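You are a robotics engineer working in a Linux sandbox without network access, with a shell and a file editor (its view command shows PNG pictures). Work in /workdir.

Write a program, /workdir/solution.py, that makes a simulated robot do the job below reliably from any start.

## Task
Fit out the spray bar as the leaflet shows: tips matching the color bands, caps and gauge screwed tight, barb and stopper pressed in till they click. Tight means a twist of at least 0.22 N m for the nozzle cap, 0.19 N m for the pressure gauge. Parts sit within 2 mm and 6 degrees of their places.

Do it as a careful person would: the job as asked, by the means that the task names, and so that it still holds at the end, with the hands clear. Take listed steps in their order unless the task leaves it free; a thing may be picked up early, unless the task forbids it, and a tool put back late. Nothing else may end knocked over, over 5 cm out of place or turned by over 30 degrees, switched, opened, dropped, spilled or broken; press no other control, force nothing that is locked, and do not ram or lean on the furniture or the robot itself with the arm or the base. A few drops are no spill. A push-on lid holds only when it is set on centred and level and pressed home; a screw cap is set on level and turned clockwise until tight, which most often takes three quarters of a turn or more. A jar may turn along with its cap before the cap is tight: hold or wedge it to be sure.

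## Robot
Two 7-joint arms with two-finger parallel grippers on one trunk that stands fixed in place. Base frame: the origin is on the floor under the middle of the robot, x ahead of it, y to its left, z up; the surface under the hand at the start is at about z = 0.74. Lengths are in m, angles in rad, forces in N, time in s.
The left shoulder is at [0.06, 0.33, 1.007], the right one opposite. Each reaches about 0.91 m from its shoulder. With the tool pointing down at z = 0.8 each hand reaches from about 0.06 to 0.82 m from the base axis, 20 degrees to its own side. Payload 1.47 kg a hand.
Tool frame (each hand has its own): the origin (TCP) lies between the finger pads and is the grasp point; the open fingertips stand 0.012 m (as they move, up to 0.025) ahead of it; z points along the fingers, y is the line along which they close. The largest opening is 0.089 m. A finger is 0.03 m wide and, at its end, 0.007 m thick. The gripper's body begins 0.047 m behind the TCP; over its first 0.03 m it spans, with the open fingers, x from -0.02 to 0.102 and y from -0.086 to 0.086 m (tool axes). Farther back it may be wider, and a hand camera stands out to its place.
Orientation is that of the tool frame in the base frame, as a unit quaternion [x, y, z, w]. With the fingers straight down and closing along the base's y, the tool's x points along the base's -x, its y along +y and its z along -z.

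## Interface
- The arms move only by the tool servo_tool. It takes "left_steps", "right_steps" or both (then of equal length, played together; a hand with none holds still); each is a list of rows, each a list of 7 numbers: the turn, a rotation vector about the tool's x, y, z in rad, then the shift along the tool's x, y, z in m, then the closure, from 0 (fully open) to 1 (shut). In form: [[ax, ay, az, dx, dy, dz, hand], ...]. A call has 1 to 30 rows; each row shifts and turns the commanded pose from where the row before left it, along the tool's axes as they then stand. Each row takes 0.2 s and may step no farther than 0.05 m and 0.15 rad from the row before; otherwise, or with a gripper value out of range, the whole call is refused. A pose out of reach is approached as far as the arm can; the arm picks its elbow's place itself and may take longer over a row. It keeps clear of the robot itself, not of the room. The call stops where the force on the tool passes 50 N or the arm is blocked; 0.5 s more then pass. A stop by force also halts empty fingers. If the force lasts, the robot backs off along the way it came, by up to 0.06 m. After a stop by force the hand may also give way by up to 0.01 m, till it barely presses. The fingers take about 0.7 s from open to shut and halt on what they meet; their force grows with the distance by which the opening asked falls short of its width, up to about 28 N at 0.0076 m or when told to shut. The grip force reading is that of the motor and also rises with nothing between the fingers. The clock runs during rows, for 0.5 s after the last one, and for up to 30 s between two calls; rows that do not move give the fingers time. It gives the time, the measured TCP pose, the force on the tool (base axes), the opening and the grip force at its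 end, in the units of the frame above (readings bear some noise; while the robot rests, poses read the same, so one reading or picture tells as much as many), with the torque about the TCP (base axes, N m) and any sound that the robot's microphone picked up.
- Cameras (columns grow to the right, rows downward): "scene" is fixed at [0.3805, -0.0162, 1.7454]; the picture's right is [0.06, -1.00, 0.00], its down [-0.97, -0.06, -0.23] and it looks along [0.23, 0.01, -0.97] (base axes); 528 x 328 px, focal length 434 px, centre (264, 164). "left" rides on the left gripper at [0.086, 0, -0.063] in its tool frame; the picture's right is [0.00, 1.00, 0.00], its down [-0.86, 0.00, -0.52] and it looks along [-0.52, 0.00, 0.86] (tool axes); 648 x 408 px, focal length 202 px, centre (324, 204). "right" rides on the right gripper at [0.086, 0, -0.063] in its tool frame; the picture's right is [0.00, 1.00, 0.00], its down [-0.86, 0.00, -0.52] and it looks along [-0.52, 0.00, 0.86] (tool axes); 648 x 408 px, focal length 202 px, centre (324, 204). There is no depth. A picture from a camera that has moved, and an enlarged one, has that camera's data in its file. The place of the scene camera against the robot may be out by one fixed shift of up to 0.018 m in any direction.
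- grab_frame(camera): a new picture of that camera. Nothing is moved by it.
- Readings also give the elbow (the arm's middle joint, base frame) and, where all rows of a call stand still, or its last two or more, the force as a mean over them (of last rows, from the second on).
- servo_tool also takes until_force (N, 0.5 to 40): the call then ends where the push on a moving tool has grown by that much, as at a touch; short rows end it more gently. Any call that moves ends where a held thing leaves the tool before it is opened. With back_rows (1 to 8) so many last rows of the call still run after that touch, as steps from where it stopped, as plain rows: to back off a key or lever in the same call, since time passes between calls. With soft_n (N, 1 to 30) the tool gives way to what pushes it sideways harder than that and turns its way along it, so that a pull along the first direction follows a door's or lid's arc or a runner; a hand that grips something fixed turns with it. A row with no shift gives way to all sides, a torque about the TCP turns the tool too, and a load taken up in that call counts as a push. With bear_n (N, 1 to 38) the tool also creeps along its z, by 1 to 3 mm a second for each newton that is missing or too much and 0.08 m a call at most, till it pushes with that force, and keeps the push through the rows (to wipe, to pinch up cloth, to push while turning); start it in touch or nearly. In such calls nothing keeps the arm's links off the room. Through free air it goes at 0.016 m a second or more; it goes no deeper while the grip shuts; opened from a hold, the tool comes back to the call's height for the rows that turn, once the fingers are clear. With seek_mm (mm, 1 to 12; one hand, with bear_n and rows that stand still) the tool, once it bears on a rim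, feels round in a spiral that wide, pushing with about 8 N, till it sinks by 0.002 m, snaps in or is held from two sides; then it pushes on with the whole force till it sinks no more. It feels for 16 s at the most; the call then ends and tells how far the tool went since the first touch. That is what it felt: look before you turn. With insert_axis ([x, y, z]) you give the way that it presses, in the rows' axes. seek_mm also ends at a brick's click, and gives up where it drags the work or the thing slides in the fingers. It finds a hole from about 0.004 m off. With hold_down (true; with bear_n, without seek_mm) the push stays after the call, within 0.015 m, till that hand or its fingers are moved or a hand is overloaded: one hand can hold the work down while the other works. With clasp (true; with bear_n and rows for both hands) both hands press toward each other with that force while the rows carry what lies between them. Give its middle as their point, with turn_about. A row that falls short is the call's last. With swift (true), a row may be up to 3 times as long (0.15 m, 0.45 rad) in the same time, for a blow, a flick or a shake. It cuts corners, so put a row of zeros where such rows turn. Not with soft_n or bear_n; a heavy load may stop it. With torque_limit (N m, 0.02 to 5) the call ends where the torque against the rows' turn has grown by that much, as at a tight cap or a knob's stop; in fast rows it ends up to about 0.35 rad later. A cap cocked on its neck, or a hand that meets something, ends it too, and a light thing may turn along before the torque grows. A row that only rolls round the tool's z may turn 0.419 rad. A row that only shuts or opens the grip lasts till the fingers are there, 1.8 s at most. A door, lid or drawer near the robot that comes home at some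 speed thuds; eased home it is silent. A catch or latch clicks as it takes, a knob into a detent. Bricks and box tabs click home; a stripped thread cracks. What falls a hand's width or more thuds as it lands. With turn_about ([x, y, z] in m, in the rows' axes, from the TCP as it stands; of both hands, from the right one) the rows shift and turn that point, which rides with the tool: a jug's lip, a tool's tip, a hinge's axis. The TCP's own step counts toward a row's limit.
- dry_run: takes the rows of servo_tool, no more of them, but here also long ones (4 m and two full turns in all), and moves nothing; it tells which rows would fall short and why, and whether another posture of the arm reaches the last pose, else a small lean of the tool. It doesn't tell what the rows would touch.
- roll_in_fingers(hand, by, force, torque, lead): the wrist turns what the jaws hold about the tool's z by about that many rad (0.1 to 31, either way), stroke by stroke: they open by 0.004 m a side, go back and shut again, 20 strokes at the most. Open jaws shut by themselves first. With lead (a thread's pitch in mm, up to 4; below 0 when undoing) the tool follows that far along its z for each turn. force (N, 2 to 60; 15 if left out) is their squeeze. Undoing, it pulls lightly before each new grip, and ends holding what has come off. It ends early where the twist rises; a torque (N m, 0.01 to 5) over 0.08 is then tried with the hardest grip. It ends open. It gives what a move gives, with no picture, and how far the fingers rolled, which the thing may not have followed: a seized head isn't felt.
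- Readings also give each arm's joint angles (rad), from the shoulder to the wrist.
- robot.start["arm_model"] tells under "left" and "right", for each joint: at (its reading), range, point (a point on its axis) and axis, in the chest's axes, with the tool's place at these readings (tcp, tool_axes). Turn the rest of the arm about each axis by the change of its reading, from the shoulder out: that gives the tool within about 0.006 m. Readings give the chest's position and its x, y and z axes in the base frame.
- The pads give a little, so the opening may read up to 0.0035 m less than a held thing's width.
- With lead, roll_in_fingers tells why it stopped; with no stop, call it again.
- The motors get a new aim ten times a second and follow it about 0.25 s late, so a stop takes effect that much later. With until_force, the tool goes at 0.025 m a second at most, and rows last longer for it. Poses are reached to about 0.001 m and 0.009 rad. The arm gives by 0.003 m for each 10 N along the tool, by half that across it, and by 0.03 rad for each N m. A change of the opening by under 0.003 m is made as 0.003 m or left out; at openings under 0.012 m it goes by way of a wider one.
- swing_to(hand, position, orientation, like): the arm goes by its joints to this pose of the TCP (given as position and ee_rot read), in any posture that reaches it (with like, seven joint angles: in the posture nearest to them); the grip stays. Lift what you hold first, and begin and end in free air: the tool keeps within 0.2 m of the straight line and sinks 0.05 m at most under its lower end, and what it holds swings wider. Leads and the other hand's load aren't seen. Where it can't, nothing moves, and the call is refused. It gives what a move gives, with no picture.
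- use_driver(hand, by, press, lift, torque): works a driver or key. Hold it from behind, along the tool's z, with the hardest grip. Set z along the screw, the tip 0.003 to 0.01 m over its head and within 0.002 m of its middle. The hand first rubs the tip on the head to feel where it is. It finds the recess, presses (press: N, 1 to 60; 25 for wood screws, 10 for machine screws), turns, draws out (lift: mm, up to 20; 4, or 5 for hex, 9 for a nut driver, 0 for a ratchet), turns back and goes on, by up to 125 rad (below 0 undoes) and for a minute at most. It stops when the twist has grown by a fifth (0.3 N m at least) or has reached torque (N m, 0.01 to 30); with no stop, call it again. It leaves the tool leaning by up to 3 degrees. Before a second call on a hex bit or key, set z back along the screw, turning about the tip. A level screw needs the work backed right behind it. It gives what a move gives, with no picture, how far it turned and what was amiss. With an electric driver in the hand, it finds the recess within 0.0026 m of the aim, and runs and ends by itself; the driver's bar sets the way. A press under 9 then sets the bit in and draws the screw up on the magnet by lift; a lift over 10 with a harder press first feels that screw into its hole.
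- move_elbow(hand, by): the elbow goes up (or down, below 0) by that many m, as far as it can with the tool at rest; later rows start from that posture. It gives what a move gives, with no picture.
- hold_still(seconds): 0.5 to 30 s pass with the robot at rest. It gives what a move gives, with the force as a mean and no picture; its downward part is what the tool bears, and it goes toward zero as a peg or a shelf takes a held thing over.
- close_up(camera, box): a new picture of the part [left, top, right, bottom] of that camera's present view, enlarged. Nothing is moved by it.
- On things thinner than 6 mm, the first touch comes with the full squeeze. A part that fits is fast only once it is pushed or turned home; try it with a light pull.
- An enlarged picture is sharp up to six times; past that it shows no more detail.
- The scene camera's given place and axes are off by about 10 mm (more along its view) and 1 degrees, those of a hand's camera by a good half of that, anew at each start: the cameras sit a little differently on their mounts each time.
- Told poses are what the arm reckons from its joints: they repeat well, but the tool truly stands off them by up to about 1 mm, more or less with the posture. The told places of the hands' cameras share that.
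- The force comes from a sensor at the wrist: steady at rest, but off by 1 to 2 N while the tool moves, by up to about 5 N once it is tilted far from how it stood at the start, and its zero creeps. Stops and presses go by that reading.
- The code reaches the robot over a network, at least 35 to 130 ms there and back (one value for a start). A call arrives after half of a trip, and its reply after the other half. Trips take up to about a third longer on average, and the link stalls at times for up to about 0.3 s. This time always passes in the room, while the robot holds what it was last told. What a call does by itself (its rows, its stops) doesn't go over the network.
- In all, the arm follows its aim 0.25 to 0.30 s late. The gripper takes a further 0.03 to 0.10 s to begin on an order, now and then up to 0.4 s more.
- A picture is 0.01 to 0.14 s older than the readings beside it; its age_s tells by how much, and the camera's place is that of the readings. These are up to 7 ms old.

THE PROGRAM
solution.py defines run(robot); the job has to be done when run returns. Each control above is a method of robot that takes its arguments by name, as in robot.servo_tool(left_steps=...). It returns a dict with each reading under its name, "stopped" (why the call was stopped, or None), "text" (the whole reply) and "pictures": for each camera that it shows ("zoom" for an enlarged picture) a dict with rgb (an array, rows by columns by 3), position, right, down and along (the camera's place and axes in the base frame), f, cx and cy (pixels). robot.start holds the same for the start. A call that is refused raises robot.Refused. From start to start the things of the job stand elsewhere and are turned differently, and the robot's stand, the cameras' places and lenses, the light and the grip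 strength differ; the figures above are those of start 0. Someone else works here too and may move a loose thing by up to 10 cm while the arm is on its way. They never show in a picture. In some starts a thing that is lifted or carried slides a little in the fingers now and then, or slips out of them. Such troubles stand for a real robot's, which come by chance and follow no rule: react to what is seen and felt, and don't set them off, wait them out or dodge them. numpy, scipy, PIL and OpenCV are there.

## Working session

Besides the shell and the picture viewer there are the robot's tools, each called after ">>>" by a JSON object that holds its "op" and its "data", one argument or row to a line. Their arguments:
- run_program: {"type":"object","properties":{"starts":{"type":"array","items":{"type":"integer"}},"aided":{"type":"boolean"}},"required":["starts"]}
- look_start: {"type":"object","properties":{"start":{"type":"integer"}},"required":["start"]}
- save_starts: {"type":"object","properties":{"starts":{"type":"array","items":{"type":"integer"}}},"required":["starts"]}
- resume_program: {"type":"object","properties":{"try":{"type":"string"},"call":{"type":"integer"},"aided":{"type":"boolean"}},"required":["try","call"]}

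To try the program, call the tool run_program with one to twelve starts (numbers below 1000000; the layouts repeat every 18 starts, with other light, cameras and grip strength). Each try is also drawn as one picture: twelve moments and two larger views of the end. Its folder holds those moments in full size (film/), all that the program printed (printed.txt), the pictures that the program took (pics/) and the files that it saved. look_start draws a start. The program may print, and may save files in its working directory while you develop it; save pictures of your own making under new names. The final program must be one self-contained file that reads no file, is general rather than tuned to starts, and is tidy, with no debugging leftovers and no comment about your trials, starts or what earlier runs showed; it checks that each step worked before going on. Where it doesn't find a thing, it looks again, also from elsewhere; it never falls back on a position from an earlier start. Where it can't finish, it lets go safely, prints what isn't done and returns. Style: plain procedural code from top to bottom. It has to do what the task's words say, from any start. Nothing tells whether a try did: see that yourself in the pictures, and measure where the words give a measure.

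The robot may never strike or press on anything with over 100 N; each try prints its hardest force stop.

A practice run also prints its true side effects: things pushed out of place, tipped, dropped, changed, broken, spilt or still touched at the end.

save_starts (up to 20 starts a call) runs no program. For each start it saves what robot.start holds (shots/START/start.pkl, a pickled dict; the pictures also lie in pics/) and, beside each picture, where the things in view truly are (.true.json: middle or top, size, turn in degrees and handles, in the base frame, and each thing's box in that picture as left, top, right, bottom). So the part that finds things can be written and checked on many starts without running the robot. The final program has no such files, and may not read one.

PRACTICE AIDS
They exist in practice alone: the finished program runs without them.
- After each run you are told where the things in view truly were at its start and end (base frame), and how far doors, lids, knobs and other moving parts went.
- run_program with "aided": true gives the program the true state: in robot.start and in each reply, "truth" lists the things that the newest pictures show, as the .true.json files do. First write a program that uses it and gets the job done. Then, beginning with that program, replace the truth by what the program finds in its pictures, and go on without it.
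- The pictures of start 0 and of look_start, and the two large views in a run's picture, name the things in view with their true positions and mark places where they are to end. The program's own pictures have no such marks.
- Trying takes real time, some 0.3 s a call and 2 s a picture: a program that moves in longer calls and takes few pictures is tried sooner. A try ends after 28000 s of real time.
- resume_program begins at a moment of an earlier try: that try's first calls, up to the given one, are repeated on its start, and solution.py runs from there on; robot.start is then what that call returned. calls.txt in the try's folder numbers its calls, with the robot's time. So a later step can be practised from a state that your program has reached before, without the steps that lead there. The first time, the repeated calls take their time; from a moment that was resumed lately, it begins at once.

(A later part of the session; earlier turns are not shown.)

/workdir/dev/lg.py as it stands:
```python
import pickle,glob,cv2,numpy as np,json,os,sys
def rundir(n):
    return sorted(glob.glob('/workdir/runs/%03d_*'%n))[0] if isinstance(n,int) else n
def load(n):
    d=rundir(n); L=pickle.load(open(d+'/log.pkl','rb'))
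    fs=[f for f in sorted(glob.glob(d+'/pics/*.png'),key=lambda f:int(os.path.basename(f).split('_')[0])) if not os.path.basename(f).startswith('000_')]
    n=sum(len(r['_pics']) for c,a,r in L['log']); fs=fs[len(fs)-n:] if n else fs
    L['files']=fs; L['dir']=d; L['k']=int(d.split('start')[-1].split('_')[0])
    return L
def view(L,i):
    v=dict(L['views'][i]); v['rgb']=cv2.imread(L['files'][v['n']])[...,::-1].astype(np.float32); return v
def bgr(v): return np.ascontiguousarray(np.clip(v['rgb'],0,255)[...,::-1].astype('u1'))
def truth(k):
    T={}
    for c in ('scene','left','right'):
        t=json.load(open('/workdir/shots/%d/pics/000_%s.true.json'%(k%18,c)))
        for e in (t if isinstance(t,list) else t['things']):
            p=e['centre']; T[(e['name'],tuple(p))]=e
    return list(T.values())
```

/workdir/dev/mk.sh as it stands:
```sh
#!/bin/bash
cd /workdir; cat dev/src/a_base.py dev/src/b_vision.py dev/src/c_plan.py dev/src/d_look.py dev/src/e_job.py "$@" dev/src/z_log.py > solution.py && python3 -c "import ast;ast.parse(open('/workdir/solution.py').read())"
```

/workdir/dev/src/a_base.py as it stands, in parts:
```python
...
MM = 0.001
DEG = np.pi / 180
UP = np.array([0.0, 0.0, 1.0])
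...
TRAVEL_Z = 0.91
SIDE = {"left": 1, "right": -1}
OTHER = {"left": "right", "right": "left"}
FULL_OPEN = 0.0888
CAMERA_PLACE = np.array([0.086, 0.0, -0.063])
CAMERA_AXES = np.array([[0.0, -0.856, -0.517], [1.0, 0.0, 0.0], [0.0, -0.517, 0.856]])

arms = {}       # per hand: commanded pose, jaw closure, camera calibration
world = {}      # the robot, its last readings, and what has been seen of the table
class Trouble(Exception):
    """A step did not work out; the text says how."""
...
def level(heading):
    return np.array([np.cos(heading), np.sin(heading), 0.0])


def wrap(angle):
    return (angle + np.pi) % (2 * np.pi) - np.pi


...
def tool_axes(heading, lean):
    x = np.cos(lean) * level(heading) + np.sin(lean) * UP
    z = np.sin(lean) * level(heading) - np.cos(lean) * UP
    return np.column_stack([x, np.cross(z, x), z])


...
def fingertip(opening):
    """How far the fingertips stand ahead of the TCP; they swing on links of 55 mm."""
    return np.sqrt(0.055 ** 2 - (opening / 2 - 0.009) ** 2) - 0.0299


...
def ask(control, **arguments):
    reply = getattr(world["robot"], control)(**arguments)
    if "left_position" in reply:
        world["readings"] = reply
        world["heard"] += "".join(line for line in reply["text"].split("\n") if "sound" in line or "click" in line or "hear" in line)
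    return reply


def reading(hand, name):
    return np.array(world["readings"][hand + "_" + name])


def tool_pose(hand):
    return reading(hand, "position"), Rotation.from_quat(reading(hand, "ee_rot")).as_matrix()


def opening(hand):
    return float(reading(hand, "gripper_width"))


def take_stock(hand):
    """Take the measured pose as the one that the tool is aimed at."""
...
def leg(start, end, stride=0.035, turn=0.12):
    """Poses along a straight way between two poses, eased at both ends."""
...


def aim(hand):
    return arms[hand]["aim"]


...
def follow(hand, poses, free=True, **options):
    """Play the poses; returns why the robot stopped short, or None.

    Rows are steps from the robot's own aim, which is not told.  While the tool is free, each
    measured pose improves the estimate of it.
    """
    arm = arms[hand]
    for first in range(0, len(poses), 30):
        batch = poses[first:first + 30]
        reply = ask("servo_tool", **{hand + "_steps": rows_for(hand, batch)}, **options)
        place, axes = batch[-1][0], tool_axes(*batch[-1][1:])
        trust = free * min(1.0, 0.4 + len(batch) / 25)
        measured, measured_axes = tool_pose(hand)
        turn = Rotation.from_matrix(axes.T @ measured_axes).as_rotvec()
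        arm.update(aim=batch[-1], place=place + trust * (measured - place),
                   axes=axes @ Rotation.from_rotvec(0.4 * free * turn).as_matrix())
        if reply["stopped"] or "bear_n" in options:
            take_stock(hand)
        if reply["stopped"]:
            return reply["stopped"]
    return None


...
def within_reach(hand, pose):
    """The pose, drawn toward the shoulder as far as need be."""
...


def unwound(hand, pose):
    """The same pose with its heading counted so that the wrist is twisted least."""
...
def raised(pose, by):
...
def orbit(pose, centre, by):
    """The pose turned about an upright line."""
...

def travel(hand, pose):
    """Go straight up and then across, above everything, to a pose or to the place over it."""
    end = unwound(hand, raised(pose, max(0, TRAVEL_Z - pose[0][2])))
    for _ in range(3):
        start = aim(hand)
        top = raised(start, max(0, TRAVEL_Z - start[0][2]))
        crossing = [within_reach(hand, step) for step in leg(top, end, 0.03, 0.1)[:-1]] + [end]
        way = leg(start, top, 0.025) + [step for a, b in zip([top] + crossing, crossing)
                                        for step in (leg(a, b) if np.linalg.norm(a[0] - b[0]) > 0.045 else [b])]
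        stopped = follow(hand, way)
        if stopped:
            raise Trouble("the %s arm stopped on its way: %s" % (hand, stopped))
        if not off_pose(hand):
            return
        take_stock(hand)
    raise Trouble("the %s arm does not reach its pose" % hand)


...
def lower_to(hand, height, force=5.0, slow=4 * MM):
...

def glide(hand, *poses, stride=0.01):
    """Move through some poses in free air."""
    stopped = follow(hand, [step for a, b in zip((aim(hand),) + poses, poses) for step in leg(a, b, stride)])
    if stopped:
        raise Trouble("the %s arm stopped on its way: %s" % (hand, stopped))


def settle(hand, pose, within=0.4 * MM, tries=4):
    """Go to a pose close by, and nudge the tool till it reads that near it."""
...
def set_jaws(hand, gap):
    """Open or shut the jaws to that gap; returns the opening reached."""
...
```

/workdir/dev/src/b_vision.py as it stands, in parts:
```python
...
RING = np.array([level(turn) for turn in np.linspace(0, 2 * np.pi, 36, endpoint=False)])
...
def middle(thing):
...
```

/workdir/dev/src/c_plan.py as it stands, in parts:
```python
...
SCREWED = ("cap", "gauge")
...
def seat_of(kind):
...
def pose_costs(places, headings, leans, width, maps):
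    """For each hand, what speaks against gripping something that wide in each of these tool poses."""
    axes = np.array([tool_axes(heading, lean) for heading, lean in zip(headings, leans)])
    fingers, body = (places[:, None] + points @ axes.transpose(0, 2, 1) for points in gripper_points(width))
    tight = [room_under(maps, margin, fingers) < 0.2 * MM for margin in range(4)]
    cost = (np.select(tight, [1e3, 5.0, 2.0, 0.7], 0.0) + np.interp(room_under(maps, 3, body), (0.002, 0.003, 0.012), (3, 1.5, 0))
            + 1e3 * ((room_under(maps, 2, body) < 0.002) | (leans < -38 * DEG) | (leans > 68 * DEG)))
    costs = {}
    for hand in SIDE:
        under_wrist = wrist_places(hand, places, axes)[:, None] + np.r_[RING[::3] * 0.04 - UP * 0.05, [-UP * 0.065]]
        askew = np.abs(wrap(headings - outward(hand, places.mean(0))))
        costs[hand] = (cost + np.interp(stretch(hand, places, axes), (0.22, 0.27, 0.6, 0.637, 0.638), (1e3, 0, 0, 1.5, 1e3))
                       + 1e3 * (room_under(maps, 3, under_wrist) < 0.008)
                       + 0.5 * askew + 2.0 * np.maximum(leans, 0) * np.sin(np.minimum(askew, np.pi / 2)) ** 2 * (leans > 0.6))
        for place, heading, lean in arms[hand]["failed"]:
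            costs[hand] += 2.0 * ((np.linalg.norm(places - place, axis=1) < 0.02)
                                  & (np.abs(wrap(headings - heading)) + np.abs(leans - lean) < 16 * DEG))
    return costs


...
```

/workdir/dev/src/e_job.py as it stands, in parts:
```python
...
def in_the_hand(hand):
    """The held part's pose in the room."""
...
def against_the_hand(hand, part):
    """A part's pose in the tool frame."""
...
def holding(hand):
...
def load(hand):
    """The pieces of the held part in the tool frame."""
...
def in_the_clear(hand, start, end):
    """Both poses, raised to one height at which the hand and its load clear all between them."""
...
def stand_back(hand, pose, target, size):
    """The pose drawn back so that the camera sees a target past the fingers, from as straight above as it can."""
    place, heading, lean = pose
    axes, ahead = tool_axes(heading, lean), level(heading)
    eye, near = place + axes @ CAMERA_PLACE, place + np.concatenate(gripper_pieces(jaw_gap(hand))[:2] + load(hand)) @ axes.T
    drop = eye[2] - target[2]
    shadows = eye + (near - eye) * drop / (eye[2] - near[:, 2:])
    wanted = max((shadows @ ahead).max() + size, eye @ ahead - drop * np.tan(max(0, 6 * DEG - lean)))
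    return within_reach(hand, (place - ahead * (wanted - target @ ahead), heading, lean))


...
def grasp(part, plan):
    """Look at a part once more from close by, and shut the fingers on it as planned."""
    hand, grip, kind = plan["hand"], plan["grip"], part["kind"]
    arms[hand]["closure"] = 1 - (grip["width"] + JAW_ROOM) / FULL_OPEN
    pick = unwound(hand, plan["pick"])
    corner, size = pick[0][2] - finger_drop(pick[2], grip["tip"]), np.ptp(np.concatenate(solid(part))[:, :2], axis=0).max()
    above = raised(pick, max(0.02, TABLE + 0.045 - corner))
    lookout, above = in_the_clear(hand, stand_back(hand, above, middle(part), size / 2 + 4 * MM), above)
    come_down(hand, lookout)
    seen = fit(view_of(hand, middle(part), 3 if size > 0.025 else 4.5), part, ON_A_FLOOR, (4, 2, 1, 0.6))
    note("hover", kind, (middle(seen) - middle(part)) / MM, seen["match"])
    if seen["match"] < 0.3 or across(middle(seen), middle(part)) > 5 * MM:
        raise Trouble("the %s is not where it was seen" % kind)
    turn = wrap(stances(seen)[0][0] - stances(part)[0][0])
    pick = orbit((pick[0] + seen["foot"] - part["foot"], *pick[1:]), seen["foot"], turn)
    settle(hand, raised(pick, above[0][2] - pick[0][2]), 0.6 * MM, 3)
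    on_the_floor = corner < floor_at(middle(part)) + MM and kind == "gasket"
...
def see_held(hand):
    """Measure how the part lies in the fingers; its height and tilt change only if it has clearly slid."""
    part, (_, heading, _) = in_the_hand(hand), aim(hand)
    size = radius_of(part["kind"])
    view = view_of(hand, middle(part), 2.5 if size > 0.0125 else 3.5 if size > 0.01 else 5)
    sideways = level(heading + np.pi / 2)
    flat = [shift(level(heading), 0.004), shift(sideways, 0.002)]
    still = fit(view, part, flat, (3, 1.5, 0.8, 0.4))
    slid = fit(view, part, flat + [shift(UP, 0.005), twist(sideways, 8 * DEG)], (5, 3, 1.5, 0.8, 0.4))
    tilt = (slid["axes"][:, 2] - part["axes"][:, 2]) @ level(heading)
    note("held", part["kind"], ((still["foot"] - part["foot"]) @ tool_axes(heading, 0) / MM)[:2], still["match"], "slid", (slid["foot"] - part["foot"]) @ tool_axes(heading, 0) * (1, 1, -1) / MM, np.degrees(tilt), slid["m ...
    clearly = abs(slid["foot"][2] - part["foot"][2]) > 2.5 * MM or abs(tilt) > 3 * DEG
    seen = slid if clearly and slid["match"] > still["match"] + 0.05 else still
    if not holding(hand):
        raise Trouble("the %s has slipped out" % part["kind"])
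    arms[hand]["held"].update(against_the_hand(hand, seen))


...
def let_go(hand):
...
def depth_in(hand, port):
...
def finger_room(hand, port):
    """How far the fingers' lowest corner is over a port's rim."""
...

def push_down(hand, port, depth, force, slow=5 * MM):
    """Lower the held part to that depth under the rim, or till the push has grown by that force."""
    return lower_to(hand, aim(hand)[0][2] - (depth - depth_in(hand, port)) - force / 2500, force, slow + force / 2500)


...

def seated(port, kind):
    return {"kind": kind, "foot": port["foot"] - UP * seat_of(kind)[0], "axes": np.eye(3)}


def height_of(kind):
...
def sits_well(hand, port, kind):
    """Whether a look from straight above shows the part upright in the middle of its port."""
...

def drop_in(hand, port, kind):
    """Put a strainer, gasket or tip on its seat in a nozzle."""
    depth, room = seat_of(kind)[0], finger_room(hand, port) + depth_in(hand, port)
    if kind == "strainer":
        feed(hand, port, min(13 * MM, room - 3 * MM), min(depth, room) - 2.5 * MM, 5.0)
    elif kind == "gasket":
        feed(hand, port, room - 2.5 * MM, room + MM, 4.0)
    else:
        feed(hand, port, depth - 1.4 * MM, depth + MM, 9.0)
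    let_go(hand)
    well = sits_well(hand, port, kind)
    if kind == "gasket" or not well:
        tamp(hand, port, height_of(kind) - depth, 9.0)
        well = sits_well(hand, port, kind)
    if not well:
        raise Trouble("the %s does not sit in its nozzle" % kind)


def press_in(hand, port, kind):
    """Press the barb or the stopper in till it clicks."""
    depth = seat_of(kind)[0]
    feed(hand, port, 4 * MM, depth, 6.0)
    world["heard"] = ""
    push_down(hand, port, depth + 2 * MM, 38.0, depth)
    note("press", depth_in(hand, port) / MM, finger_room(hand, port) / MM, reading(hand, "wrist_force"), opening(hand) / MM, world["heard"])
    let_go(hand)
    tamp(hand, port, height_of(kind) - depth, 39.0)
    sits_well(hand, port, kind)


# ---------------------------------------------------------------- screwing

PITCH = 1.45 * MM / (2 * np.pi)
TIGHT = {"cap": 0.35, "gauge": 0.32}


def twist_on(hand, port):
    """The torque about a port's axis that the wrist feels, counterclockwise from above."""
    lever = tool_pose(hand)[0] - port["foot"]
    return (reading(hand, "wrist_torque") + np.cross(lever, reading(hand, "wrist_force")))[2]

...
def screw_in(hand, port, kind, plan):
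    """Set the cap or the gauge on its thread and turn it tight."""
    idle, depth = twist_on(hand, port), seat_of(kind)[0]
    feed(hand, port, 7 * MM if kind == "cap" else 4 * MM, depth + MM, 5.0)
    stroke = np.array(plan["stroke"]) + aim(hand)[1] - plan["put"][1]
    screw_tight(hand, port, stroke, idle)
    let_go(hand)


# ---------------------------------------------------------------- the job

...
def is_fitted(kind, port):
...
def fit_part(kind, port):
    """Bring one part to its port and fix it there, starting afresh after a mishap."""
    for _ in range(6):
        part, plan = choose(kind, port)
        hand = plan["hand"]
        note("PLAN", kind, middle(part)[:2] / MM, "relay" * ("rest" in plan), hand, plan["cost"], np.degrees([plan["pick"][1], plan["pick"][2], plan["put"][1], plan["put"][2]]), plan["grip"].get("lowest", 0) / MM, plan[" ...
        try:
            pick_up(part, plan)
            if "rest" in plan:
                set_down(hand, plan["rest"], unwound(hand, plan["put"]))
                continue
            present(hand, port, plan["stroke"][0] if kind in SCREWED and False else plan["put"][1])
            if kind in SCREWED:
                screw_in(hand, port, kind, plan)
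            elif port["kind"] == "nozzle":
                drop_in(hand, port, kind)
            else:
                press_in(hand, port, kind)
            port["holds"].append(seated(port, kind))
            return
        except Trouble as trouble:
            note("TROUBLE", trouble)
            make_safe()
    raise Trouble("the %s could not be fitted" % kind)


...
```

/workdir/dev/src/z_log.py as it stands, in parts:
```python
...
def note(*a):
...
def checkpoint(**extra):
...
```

```bash
cd /workdir; cp -r dev/src dev/src_018; python3 - <<'E'
import re
def sub(path, old, new, count=1):
    s=open(path).read(); assert old in s, (path, old[:60]); open(path,'w').write(s.replace(old,new,count))
A='dev/src/a_base.py'; C='dev/src/c_plan.py'; J='dev/src/e_job.py'
sub(A,'''        world["heard"] += "".join(line for line in reply["text"].split("\\n") if "sound" in line or "click" in line or "hear" in line)
''','''        world["heard"] += "".join(line for line in reply["text"].split("\\n") if line.startswith("heard"))
''')
sub(A,'''        if reply["stopped"] or "bear_n" in options:
            take_stock(hand)
        if reply["stopped"]:
            return reply["stopped"]
''','''        if reply["stopped"]:
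            take_stock(hand)
            return reply["stopped"]
''')
sub(A,'''def travel(hand, pose):
    """Go straight up and then across, above everything, to a pose or to the place over it."""
    end = unwound(hand, raised(pose, max(0, TRAVEL_Z - pose[0][2])))
    for _ in range(3):
        start = aim(hand)
''','''def straighten(hand):
    """Rise and swing the arm back into its plain posture, elbow up."""
    start = aim(hand)
    follow(hand, [within_reach(hand, step) for step in leg(start, raised(start, max(0, 1.0 - start[0][2])), 0.025)])
    turn = Rotation.from_matrix(tool_axes(0.0, 10 * DEG)).as_quat()
    try:
        ask("swing_to", hand=hand, position=[0.58, 0.3 * SIDE[hand], 1.03], orientation=turn.tolist(), like=PLAIN_POSTURE)
        arms[hand]["aim"] = (start[0], 0.0, 0.0)
    except world["robot"].Refused as refusal:
        note("REFUSED", refusal)
    take_stock(hand)
    note("swing", reading(hand, "joint angles"))


def travel(hand, pose):
    """Go straight up and then across, above everything, to a pose or to the place over it."""
    end = unwound(hand, raised(pose, max(0, TRAVEL_Z - pose[0][2])))
    for attempt in range(3):
        if attempt == 2 or (np.abs(reading(hand, "joint angles"))[[0, 2, 4]] > (2.0, 1.6, 2.4)).any():
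            straighten(hand)
        start = aim(hand)
''')
sub(A,'''FULL_OPEN = 0.0888
''','''FULL_OPEN = 0.0888
PLAIN_POSTURE = [0.1, 0.1, 0.0, 1.8, 0.0, 1.0, 0.0]
''')
sub(A,'''def glide(hand, *poses''','''def bear_down(hand, force, seconds=0.4, **options):
    """Press straight down with that force; with seek_mm the tool first feels round for the hole."""
    rows = [[0.0] * 6 + [arms[hand]["closure"]]] * round(seconds / 0.2)
    before = world["readings"]["clock"]
    reply = ask("servo_tool", **{hand + "_steps": rows}, bear_n=force, insert_axis=(-tool_pose(hand)[1][2]).tolist(), **options)
    place, (_, heading, lean) = tool_pose(hand)[0], aim(hand)
    note("bear", force, options, round(reply["clock"] - before, 1), (place - aim(hand)[0]) / MM, reading(hand, "wrist_force"), opening(hand) / MM, " ".join(line for line in reply["text"].split("\\n") if not line.startswith(("left", "right", "clock", "chest")))[:300])
    take_stock(hand)
    arms[hand]["aim"] = place, heading, lean


def glide(hand, *poses''')
sub(C,'''(0.22, 0.27, 0.6, 0.637, 0.638), (1e3, 0, 0, 1.5, 1e3))''','''(0.22, 0.24, 0.33, 0.4, 0.6, 0.637, 0.638), (1e3, 3, 1.2, 0, 0, 1.5, 1e3))''')
sub(J,'''    drop = eye[2] - target[2]
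    shadows = eye + (near - eye) * drop / (eye[2] - near[:, 2:])
    wanted = max((shadows @ ahead).max() + size, eye @ ahead - drop * np.tan(max(0, 6 * DEG - lean)))
    return within_reach(hand, (place - ahead * (wanted - target @ ahead), heading, lean))
''','''    drop = eye[2] - target[2]
    shadows = eye + (near - eye) * drop / np.maximum(0.02, eye[2] - near[:, 2:])
    wanted = max((shadows @ ahead).max() + size, eye @ ahead - drop * np.tan(max(0, 6 * DEG - lean)))
    return within_reach(hand, (place - ahead * min(0.1, wanted - target @ ahead), heading, lean))
''')
sub(J,'''    lookout, above = in_the_clear(hand, stand_back(hand, above, middle(part), size / 2 + 4 * MM), above)
''','''    lookout = stand_back(hand, (*above[:2], max(above[2], -10 * DEG)), middle(part), size / 2 + 4 * MM)
    lookout, above = in_the_clear(hand, lookout, above)
''')
sub(J,'''    clearly = abs(slid["foot"][2] - part["foot"][2]) > 2.5 * MM or abs(tilt) > 3 * DEG
    seen = slid if clearly and slid["match"] > still["match"] + 0.05 else still
    if not holding(hand):
        raise Trouble("the %s has slipped out" % part["kind"])
    arms[hand]["held"].update(against_the_hand(hand, seen))
''','''    clearly = abs(slid["foot"][2] - part["foot"][2]) > 4.5 * MM or abs(tilt) > 8 * DEG
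    seen = slid if clearly and slid["match"] > still["match"] + 0.1 else still
    if not holding(hand):
        raise Trouble("the %s has slipped out" % part["kind"])
    if seen["match"] > 0.4:
        arms[hand]["held"].update(against_the_hand(hand, seen))
''')
s=open(J).read()
a=s.index('def push_down'); b=s.index('def seated')
s=s[:a]+'''def push_down(hand, port, depth, force):
    """Lower the held part to that depth under the rim, or till the push has grown by that force."""
    return lower_to(hand, aim(hand)[0][2] - (depth - depth_in(hand, port)), force, depth + 4 * MM)


def feed(hand, port, enough, depth, force):
    """Lower the held part into the port; where it stops short of deep enough, feel round for the way in."""
    start = aim(hand)
    for offset in np.r_[RING[:1] * 0, RING[::12] * 3 * MM]:
        if offset.any():
            glide(hand, raised(aim(hand), 3 * MM))
            settle(hand, (np.r_[(start[0] + offset)[:2], aim(hand)[0][2]], *start[1:]), 0.6 * MM, 1)
        touched = push_down(hand, port, depth, 4.0)
        note("feed", offset[:2] / MM, touched, depth_in(hand, port) / MM, finger_room(hand, port) / MM, (in_the_hand(hand)["foot"] - port["foot"])[:2] / MM, reading(hand, "wrist_force"))
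        for _ in range(3):
            before = depth_in(hand, port)
            if before > enough:
                return
            if not holding(hand):
                raise Trouble("the %s has slipped out" % arms[hand]["held"]["kind"])
            bear_down(hand, force, seek_mm=4)
            note("sought", depth_in(hand, port) / MM, finger_room(hand, port) / MM, (in_the_hand(hand)["foot"] - port["foot"])[:2] / MM)
            if depth_in(hand, port) < min(enough, before + MM):
                break
    raise Trouble("the %s does not go into its port" % arms[hand]["held"]["kind"])


def tamp(hand, port, top, force, aside=0.0):
    """Press on what is in a port with the edge of the shut fingertips; returns how far over that top they stopped."""
    heading, lean = aim(hand)[1], np.clip(aim(hand)[2], 30 * DEG, 45 * DEG)
    edge = tool_axes(heading, lean) @ (-14.5 * MM, 0, fingertip(0) - MM)
    pose = (port["foot"] + UP * (top + MM) - edge + level(heading) * aside, heading, lean)
    glide(hand, raised(pose, max(0.012, aim(hand)[0][2] - pose[0][2])))
    arms[hand]["closure"] = 1.0
    settle(hand, raised(pose, 0.012), 0.6 * MM, 2)
    set_jaws(hand, 0)
    lower_to(hand, pose[0][2] - 3 * MM, 4.0, 10 * MM)
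    first = tool_pose(hand)[0][2] - pose[0][2]
    bear_down(hand, force, 2.0)
    over = tool_pose(hand)[0][2] - pose[0][2]
    note("tamp", first / MM, over / MM, (tool_pose(hand)[0] - pose[0])[:2] / MM, reading(hand, "wrist_force"), world["heard"])
    glide(hand, raised(aim(hand), 0.02))
    return over


'''+s[b:]
a=s.index('def drop_in'); b=s.index('# ---------------------------------------------------------------- the job')
s=s[:a]+'''def drop_in(hand, port, kind):
    """Put a strainer, gasket or tip on its seat in a nozzle."""
    depth, room = seat_of(kind)[0], finger_room(hand, port) + depth_in(hand, port)
    if kind == "strainer":
        feed(hand, port, min(15 * MM, room - 3 * MM), min(depth, room) - 1.5 * MM, 8.0)
    elif kind == "gasket":
        feed(hand, port, room - 2.5 * MM, room + 3 * MM, 8.0)
    else:
        feed(hand, port, depth - 1.2 * MM, depth + 4 * MM, 14.0)
    let_go(hand)
    well = sits_well(hand, port, kind)
    if kind == "gasket" or not well:
        for aside in (0, 3 * MM, -3 * MM):
            if tamp(hand, port, height_of(kind) - depth, 25.0 if kind == "gasket" else 10.0, aside) < 1.5 * MM:
                break
        well = sits_well(hand, port, kind)
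    if not well:
        raise Trouble("the %s does not sit in its nozzle" % kind)


def press_in(hand, port, kind):
    """Press the barb or the stopper in till it clicks."""
    depth = seat_of(kind)[0]
    world["heard"] = ""
    feed(hand, port, 5 * MM, depth, 10.0)
    for force in (20.0, 30.0, 38.0):
        if "snap" not in world["heard"]:
            bear_down(hand, force, 2.4)
            note("press", depth_in(hand, port) / MM, finger_room(hand, port) / MM, (in_the_hand(hand)["foot"] - port["foot"])[:2] / MM)
    let_go(hand)
    tamp(hand, port, height_of(kind) - depth, 10.0 if "snap" in world["heard"] else 38.0)
    sits_well(hand, port, kind)


# ---------------------------------------------------------------- screwing

PITCH = 1.45 * MM / (2 * np.pi)
TIGHT = {"cap": 0.33, "gauge": 0.3}


def twist_on(hand, port):
    """The torque about a port's axis that the wrist reads, counterclockwise from above."""
    lever = tool_pose(hand)[0] - port["foot"]
    return (reading(hand, "wrist_torque") + np.cross(lever, reading(hand, "wrist_force")))[2]


def as_measured(hand):
    """The pose in which the tool stands, and so the one in which it pushes least."""
    place, axes = tool_pose(hand)
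    return place, aim(hand)[1] + wrap(np.arctan2(axes[0, 1], -axes[1, 1]) - aim(hand)[1]), aim(hand)[2]


def turn_clockwise(hand, port, angle, press):
    """Swing the tool about a port's axis, following the thread; returns whether the twist rose on the way."""
    start = raised(as_measured(hand), -press)
    turns = -np.linspace(0, angle, int(angle / 0.1) + 2)[1:]
    poses = [raised(orbit(start, port["foot"], turn), turn * PITCH) for turn in turns]
    return any(follow(hand, poses[first:first + 7], free=False, torque_limit=0.2) for first in range(0, len(poses), 7))


def pull_tight(hand, port, wanted):
    """Turn on in small steps while the twist rises, till it is the wanted one; returns whether it got there."""
    slack, twists = twist_on(hand, port), []
    for step in range(14):
        follow(hand, [orbit(aim(hand), port["foot"], -2 * DEG)] * 2, free=False)
        twist = twist_on(hand, port) - slack
        twists.append(twist)
        if twist > wanted or step > 1 and twist < 0.08:
            break
    note("pull", np.array(twists) * 100)
    return twist > wanted


def screw_tight(hand, port, stroke):
    """Turn the held part clockwise, stroke by stroke, till it takes the wanted twist; returns the angle."""
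    held, (first, last), home = arms[hand]["held"], stroke, aim(hand)
    turned, wanted = 0.0, TIGHT[held["kind"]]
    while turned < 6 * 2 * np.pi:
        start, tight = aim(hand)[1], False
        while not tight and aim(hand)[1] > last + 5 * DEG:
            if turn_clockwise(hand, port, aim(hand)[1] - last, 2.5 * MM * (turned < np.pi)):
                tight = pull_tight(hand, port, wanted)
        turned += start - aim(hand)[1]
        if tight: overdo(hand, port)
        loaded = twist_on(hand, port)
        force = reading(hand, "wrist_force")
        set_jaws(hand, held["width"] + 9 * MM)
        note("turn", np.degrees(turned), (tool_pose(hand)[0] - home[0])[2] / MM, depth_in(hand, port) / MM, force, loaded - twist_on(hand, port), tight, world["heard"])
        if tight and loaded - twist_on(hand, port) > 0.85 * wanted:
            return turned
        regrip = raised(orbit(home, port["foot"], first - home[1]), -turned * PITCH)
        follow(hand, [orbit(regrip, port["foot"], turn) for turn in np.linspace(aim(hand)[1] - first, 0, 18)[1:]])
        settle(hand, regrip, MM, 1)
        set_jaws(hand, 0)
    raise Trouble("the %s does not get tight" % held["kind"])


def overdo(hand, port):
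    pass


def screw_in(hand, port, kind, plan):
    """Set the cap or the gauge on its thread and turn it tight."""
    depth = seat_of(kind)[0]
    world["heard"] = ""
    feed(hand, port, 6 * MM if kind == "cap" else 4 * MM, depth + MM, 10.0)
    stroke = np.array(plan["stroke"]) + aim(hand)[1] - plan["put"][1]
    screw_tight(hand, port, stroke)
    let_go(hand)


'''+s[b:]
s=s.replace('plan["stroke"][0] if kind in SCREWED and False else plan["put"][1]','plan["put"][1]')
open(J,'w').write(s)
E
cat > dev/xs.py <<'E'

_steps = steps
def steps():
    pick = world.setdefault("pick", int(abs(world["bar"]["foot"][1]) * 1e5) % 4)
    return [(kind, port) for kind, port in _steps() if port["kind"] != "nozzle" or port is world["ports"][2 + pick]]

def do_the_job():
    for kind, port in steps():
        if not is_fitted(kind, port):
            checkpoint(tag=kind)
            try:
                fit_part(kind, port)
            except Trouble as trouble:
                note("TROUBLE GIVEUP", trouble)
                print("GIVEUP", trouble)
E
dev/mk.sh dev/xs.py; python3 - <<'E'
import sys; sys.path.insert(0,'/workdir/dev')
from lg import *
from collections import Counter
for k in (0,2,7): print(Counter(e['name'] for e in truth(k)))
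L=load('runs/018_start2'); print([ {k:v for k,v in r.items() if not k.startswith(('left','right','chest','text'))} for c,a,r in L['log'][1808:1809]])
E
```

```text
Counter({'tip strainer': 4, 'tip gasket': 4, 'nozzle cap': 4, 'green spray tip': 1, 'yellow spray tip': 1, 'blue spray tip': 1, 'red spray tip': 1})
Counter({'tip strainer': 4, 'tip gasket': 4, 'nozzle cap': 4, 'green spray tip': 1, 'yellow spray tip': 1, 'blue spray tip': 1, 'red spray tip': 1})
Counter({'tip strainer': 4, 'tip gasket': 4, 'nozzle cap': 4, 'green spray tip': 1, 'yellow spray tip': 1, 'blue spray tip': 1, 'red spray tip': 1})
[{'stopped': None, 'clock': 2748.3, 'heard': 'snap', '_pics': {}}]
```

```bash
cd /workdir; python3 - <<'E'
p='dev/src/a_base.py'; s=open(p).read()
s=s.replace('''"".join(line for line in reply["text"].split("\\n") if line.startswith("heard"))''','''reply.get("heard") or ""''')
open(p,'w').write(s)
E
dev/mk.sh dev/xs.py
```

```text
(no output)
```

>>> {"op": "run_program", "data": {
  "starts": [1,2,3,5,7,8]
}}

```text
start 1: the program ran to its end; ended at 739 s after 394 calls; force stops 0; side effects: bar barb on the floor; picture: runs/019_start1/film.png
truly, at the start (base frame, m): tip strainer middle [0.46, 0.206, 0.753], turned -135.0 degrees; tip gasket middle [0.59, 0.27, 0.757], turned -90.0 degrees; green spray tip middle [0.668, -0.299, 0.75], turned 133.0 degrees; tip strainer middle [0.455, 0.393, 0.753], turned -94.0 degrees; tip gasket middle [0.59, 0.22, 0.757], turned -90.0 degrees; yellow spray tip middle [0.596, -0.002, 0.75], turned -78.0 degrees; tip strainer middle [0.443, 0.025, 0.753], turned -95.0 degrees; tip gasket middle [0.587, 0.145, 0.748], turned -94.0 degrees; blue spray tip middle [0.485, 0.022, 0.75], turned 100.0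 degrees; tip strainer middle [0.603, -0.179, 0.753], turned 138.0 degrees; tip gasket middle [0.59, 0.12, 0.757], turned -90.0 degrees; red spray tip middle [0.627, -0.284, 0.75], turned -70.0 degrees; nozzle cap middle [0.735, -0.22, 0.749], turned -162.0 degrees; nozzle cap middle [0.67, 0.281, 0.749], turned 33.0 degrees; nozzle cap middle [0.38, -0.194, 0.749], turned -102.0 degrees; nozzle cap middle [0.47, -0.055, 0.749], turned -165.0 degrees
truly, at the end (base frame, m): tip strainer middle [0.7, -0.185, 0.8], turned 175.0 degrees; tip gasket middle [0.59, 0.27, 0.757], turned -90.0 degrees; green spray tip middle [0.668, -0.299, 0.75], turned 133.0 degrees; tip strainer middle [0.455, 0.393, 0.753], turned -94.0 degrees; tip gasket middle [0.59, 0.22, 0.757], turned -90.0 degrees; yellow spray tip middle [0.596, -0.002, 0.75], turned -78.0 degrees; tip strainer middle [0.443, 0.025, 0.753], turned -95.0 degrees; tip gasket middle [0.7, -0.185, 0.815], turned -169.0 degrees; blue spray tip middle [0.485, 0.022, 0.75], turned 100.0 degrees; tip strainer middle [0.603, -0.179, 0.753], turned 138.0 degrees; tip gasket middle [0.59, 0.12, 0.757], turned -90.0 degrees; red spray tip middle [0.7, -0.185, 0.827], turned -31.0 degrees; nozzle cap middle [0.735, -0.22, 0.749], turned -162.0 degrees; nozzle cap middle [0.7, -0.185, 0.816], turned -7.0 degrees; nozzle cap middle [0.38, -0.194, 0.749], turned -102.0 degrees; nozzle cap middle [0.47, -0.055, 0.749], turned -165.0 degrees
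 578 311 TROUBLE the right arm stopped on its way: stopped in row 23 (right hand): the held thing left the tool; the commanded pose is now the measure
GIVEUP no barb was found

start 2: the program ran to its end; ended at 850 s after 434 calls; force stops 0; side effects: none; picture: runs/019_start2/film.png
truly, at the start (base frame, m): tip strainer middle [0.428, -0.003, 0.753], turned -140.0 degrees; tip gasket middle [0.64, 0.22, 0.757], turned -90.0 degrees; green spray tip middle [0.595, -0.093, 0.75], turned 56.0 degrees; tip strainer middle [0.603, 0.133, 0.753], turned -91.0 degrees; tip gasket middle [0.64, 0.17, 0.757], turned -90.0 degrees; yellow spray tip middle [0.609, 0.343, 0.75], turned 11.0 degrees; tip strainer middle [0.498, 0.175, 0.753], turned -131.0 degrees; tip gasket middle [0.64, 0.12, 0.757], turned -90.0 degrees; blue spray tip middle [0.607, -0.015, 0.75], turned -178.0 degrees; tip strainer middle [0.769, 0.184, 0.753], turned 23.0 degrees; tip gasket middle [0.64, 0.07, 0.757], turned -90.0 degrees; red spray tip middle [0.646, -0.075, 0.75], turned 79.0 degrees; nozzle cap middle [0.519, -0.2, 0.749], turned -18.0 degrees; nozzle cap middle [0.689, -0.276, 0.749], turned -79.0 degrees; nozzle cap middle [0.617, -0.227, 0.749], turned -43.0 degrees; nozzle cap middle [0.48, -0.388, 0.749], turned 149.0 degrees
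truly, at the end (base frame, m): tip strainer middle [0.75, -0.235, 0.799], turned 116.0 degrees; tip gasket middle [0.64, 0.22, 0.757], turned -90.0 degrees; green spray tip middle [0.595, -0.093, 0.75], turned 56.0 degrees; tip strainer middle [0.603, 0.133, 0.753], turned -91.0 degrees; tip gasket middle [0.64, 0.17, 0.757], turned -90.0 degrees; yellow spray tip middle [0.609, 0.343, 0.75], turned 11.0 degrees; tip strainer middle [0.498, 0.175, 0.753], turned -131.0 degrees; tip gasket middle [0.64, 0.12, 0.757], turned -90.0 degrees; blue spray tip middle [0.607, -0.015, 0.75], turned -178.0 degrees; tip strainer middle [0.451, 0.061, 0.748], turned 136.0 degrees; tip gasket middle [0.751, -0.235, 0.815], turned -110.0 degrees; red spray tip middle [0.75, -0.235, 0.827], turned 65.0 degrees; nozzle cap middle [0.519, -0.2, 0.749], turned -18.0 degrees; nozzle cap middle [0.75, -0.235, 0.816], turned -83.0 degrees; nozzle cap middle [0.617, -0.227, 0.749], turned -43.0 degrees; nozzle cap middle [0.48, -0.388, 0.749], turned 149.0 degrees
 134 56 TROUBLE the left hand met something on its way down
 684 352 TROUBLE the left arm stopped on its way: stopped in row 3 (left hand): the held thing left the tool; the commanded pose is now the measured o
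GIVEUP no barb was found

start 3: the program ran to its end; ended at 845 s after 414 calls; force stops 0; side effects: none; picture: runs/019_start3/film.png
truly, at the start (base frame, m): tip strainer middle [0.44, 0.059, 0.753], turned 179.0 degrees; tip gasket middle [0.59, 0.12, 0.757], turned -90.0 degrees; green spray tip middle [0.635, -0.416, 0.75], turned -43.0 degrees; tip strainer middle [0.58, -0.141, 0.753], turned 83.0 degrees; tip gasket middle [0.595, 0.087, 0.748], turned -89.0 degrees; yellow spray tip middle [0.37, -0.054, 0.75], turned 148.0 degrees; tip strainer middle [0.649, -0.216, 0.753], turned 147.0 degrees; tip gasket middle [0.59, 0.02, 0.757], turned -90.0 degrees; blue spray tip middle [0.662, -0.124, 0.75], turned 64.0 degrees; tip strainer middle [0.437, -0.361, 0.753], turned -60.0 degrees; tip gasket middle [0.591, -0.043, 0.753], turned -102.0 degrees; red spray tip middle [0.449, -0.178, 0.75], turned 133.0 degrees; nozzle cap middle [0.732, 0.137, 0.749], turned 24.0 degrees; nozzle cap middle [0.657, -0.363, 0.749], turned -63.0 degrees; nozzle cap middle [0.678, -0.519, 0.749], turned -93.0 degrees; nozzle cap middle [0.519, -0.175, 0.749], turned -166.0 degrees
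truly, at the end (base frame, m): tip strainer middle [0.44, 0.059, 0.753], turned 179.0 degrees; tip gasket middle [0.59, 0.12, 0.757], turned -90.0 degrees; green spray tip middle [0.635, -0.416, 0.75], turned -43.0 degrees; tip strainer middle [0.494, -0.096, 0.748], turned 67.0 degrees; tip gasket middle [0.595, 0.087, 0.748], turned -89.0 degrees; yellow spray tip middle [0.37, -0.054, 0.75], turned 148.0 degrees; tip strainer middle [0.7, -0.335, 0.799], turned 137.0 degrees; tip gasket middle [0.59, 0.02, 0.757], turned -90.0 degrees; blue spray tip middle [0.662, -0.124, 0.75], turned 64.0 degrees; tip strainer middle [0.437, -0.361, 0.753], turned -60.0 degrees; red spray tip middle [0.7, -0.335, 0.827], turned 2.0 degrees; nozzle cap middle [0.732, 0.137, 0.749], turned 24.0 degrees; nozzle cap middle [0.657, -0.363, 0.749], turned -63.0 degrees; nozzle cap middle [0.7, -0.335, 0.816], turned -47.0 degrees; nozzle cap middle [0.519, -0.175, 0.749], turned -166.0 degrees; hose barb middle [0.7, 0.035, 0.817], turned 134.0 degrees
 105 53 TROUBLE the strainer is not where it was seen
 673 329 TROUBLE the left arm stopped on its way: stopped in row 5 (left hand): the held thing left the tool; the commanded pose is now the measured o
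GIVEUP no barb was found

start 5: the program ran to its end; ended at 1588 s after 663 calls; force stops 0; side effects: bar barb is still touched; picture: runs/019_start5/film.png
truly, at the start (base frame, m): tip strainer middle [0.668, 0.366, 0.753], turned 147.0 degrees; tip gasket middle [0.59, 0.27, 0.757], turned -90.0 degrees; green spray tip middle [0.582, -0.401, 0.75], turned -69.0 degrees; tip strainer middle [0.728, 0.152, 0.753], turned 110.0 degrees; tip gasket middle [0.596, 0.235, 0.748], turned -94.0 degrees; yellow spray tip middle [0.415, 0.085, 0.75], turned 106.0 degrees; tip strainer middle [0.441, 0.013, 0.753], turned -180.0 degrees; tip gasket middle [0.587, 0.153, 0.748], turned -91.0 degrees; blue spray tip middle [0.628, 0.048, 0.75], turned 49.0 degrees; tip strainer middle [0.49, -0.215, 0.753], turned 66.0 degrees; tip gasket middle [0.59, 0.12, 0.757], turned -90.0 degrees; red spray tip middle [0.557, -0.076, 0.75], turned -49.0 degrees; nozzle cap middle [0.574, -0.023, 0.749], turned -113.0 degrees; nozzle cap middle [0.704, -0.312, 0.749], turned -140.0 degrees; nozzle cap middle [0.497, -0.111, 0.749], turned 109.0 degrees; nozzle cap middle [0.502, -0.05, 0.749], turned 109.0 degrees
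truly, at the end (base frame, m): tip strainer middle [0.668, 0.366, 0.753], turned 147.0 degrees; tip gasket middle [0.59, 0.27, 0.757], turned -90.0 degrees; green spray tip middle [0.582, -0.401, 0.75], turned -69.0 degrees; tip strainer middle [0.728, 0.152, 0.753], turned 110.0 degrees; tip gasket middle [0.596, 0.235, 0.748], turned -94.0 degrees; yellow spray tip middle [0.415, 0.085, 0.75], turned 106.0 degrees; tip strainer middle [0.441, 0.013, 0.753], turned -180.0 degrees; tip gasket middle [0.7, -0.185, 0.815], turned 164.0 degrees; blue spray tip middle [0.628, 0.048, 0.75], turned 49.0 degrees; tip strainer middle [0.7, -0.185, 0.8], turned 157.0 degrees; tip gasket middle [0.7, -0.185, 0.819], turned -125.0 degrees; red spray tip middle [0.514, 0.027, 0.75], turned -90.0 degrees; nozzle cap middle [0.7, -0.185, 0.816], turned -132.0 degrees; nozzle cap middle [0.704, -0.312, 0.749], turned -140.0 degrees; nozzle cap middle [0.497, -0.111, 0.749], turned 109.0 degrees; nozzle cap middle [0.502, -0.05, 0.749], turned 109.0 degrees
 130 75 TROUBLE the jaws did not shut on the gasket
 154 88 TROUBLE the jaws did not shut on the gasket
 196 107 TROUBLE the right arm stopped on its way: stopped in row 8 (right hand): the held thing left the tool; the commanded pose is now the measured
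 389 193 TROUBLE the red tip does not go into its port
 519 234 TROUBLE the red tip does not go into its port
 650 276 TROUBLE the red tip does not go into its port
 779 317 TROUBLE the red tip does not go into its port
 909 357 TROUBLE the red tip does not go into its port
1056 399 TROUBLE the red tip does not go into its port
GIVEUP the red tip could not be fitted

start 7: the program ran to its end; ended at 619 s after 334 calls; force stops 0; side effects: none; picture: runs/019_start7/film.png
truly, at the start (base frame, m): tip strainer middle [0.381, 0.036, 0.753], turned 125.0 degrees; tip gasket middle [0.596, 0.333, 0.753], turned -75.0 degrees; green spray tip middle [0.46, -0.103, 0.75], turned -15.0 degrees; tip strainer middle [0.586, 0.395, 0.753], turned 31.0 degrees; tip gasket middle [0.59, 0.27, 0.757], turned -90.0 degrees; yellow spray tip middle [0.562, 0.107, 0.75], turned 58.0 degrees; tip strainer middle [0.369, -0.012, 0.753], turned -134.0 degrees; tip gasket middle [0.59, 0.22, 0.757], turned -90.0 degrees; blue spray tip middle [0.608, 0.091, 0.75], turned 65.0 degrees; tip strainer middle [0.45, 0.37, 0.753], turned -83.0 degrees; tip gasket middle [0.59, 0.17, 0.757], turned -90.0 degrees; red spray tip middle [0.589, -0.046, 0.75], turned 106.0 degrees; nozzle cap middle [0.666, 0.249, 0.749], turned -136.0 degrees; nozzle cap middle [0.531, -0.004, 0.749], turned -172.0 degrees; nozzle cap middle [0.626, -0.291, 0.749], turned -164.0 degrees; nozzle cap middle [0.648, -0.024, 0.749], turned -46.0 degrees
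truly, at the end (base frame, m): tip strainer middle [0.381, 0.036, 0.753], turned 125.0 degrees; tip gasket middle [0.596, 0.333, 0.753], turned -75.0 degrees; green spray tip middle [0.7, 0.09, 0.827], turned 14.0 degrees; tip strainer middle [0.586, 0.395, 0.753], turned 31.0 degrees; tip gasket middle [0.59, 0.27, 0.757], turned -90.0 degrees; yellow spray tip middle [0.562, 0.107, 0.75], turned 58.0 degrees; tip strainer middle [0.7, 0.09, 0.799], turned -49.0 degrees; tip gasket middle [0.59, 0.22, 0.757], turned -90.0 degrees; blue spray tip middle [0.608, 0.091, 0.75], turned 65.0 degrees; tip strainer middle [0.45, 0.37, 0.753], turned -83.0 degrees; tip gasket middle [0.7, 0.09, 0.815], turned -97.0 degrees; red spray tip middle [0.589, -0.046, 0.75], turned 106.0 degrees; nozzle cap middle [0.7, 0.09, 0.816], turned -149.0 degrees; nozzle cap middle [0.531, -0.004, 0.749], turned -172.0 degrees; nozzle cap middle [0.626, -0.291, 0.749], turned -164.0 degrees; nozzle cap middle [0.648, -0.024, 0.749], turned -46.0 degrees

start 8: the program ran to its end; ended at 732 s after 390 calls; force stops 0; side effects: none; picture: runs/019_start8/film.png
truly, at the start (base frame, m): tip strainer middle [0.47, 0.239, 0.753], turned 96.0 degrees; tip gasket middle [0.64, 0.27, 0.757], turned -90.0 degrees; green spray tip middle [0.472, 0.113, 0.75], turned 144.0 degrees; tip strainer middle [0.665, -0.031, 0.753], turned -53.0 degrees; tip gasket middle [0.64, 0.22, 0.757], turned -90.0 degrees; yellow spray tip middle [0.512, 0.059, 0.75], turned -19.0 degrees; tip strainer middle [0.797, -0.01, 0.753], turned 180.0 degrees; tip gasket middle [0.64, 0.17, 0.757], turned -90.0 degrees; blue spray tip middle [0.621, -0.093, 0.75], turned 109.0 degrees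; tip strainer middle [0.705, -0.128, 0.753], turned -31.0 degrees; tip gasket middle [0.64, 0.12, 0.757], turned -90.0 degrees; red spray tip middle [0.385, 0.096, 0.75], turned 26.0 degrees; nozzle cap middle [0.689, 0.04, 0.749], turned -127.0 degrees; nozzle cap middle [0.716, -0.019, 0.749], turned 95.0 degrees; nozzle cap middle [0.644, -0.265, 0.749], turned -51.0 degrees; nozzle cap middle [0.627, 0.028, 0.749], turned -59.0 degrees
truly, at the end (base frame, m): tip strainer middle [0.47, 0.239, 0.753], turned 96.0 degrees; tip gasket middle [0.64, 0.27, 0.757], turned -90.0 degrees; green spray tip middle [0.472, 0.113, 0.75], turned 144.0 degrees; tip strainer middle [0.665, -0.031, 0.753], turned -53.0 degrees; tip gasket middle [0.64, 0.22, 0.757], turned -90.0 degrees; yellow spray tip middle [0.512, 0.059, 0.75], turned -19.0 degrees; tip strainer middle [0.75, -0.185, 0.8], turned -180.0 degrees; tip gasket middle [0.64, 0.17, 0.757], turned -90.0 degrees; blue spray tip middle [0.621, -0.093, 0.75], turned 109.0 degrees; tip strainer middle [0.705, -0.128, 0.753], turned -31.0 degrees; tip gasket middle [0.75, -0.185, 0.815], turned -109.0 degrees; red spray tip middle [0.75, -0.185, 0.827], turned -76.0 degrees; nozzle cap middle [0.689, 0.04, 0.749], turned -127.0 degrees; nozzle cap middle [0.75, -0.185, 0.816], turned 105.0 degrees; nozzle cap middle [0.644, -0.265, 0.749], turned -51.0 degrees; nozzle cap middle [0.627, 0.028, 0.749], turned -59.0 degrees
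```

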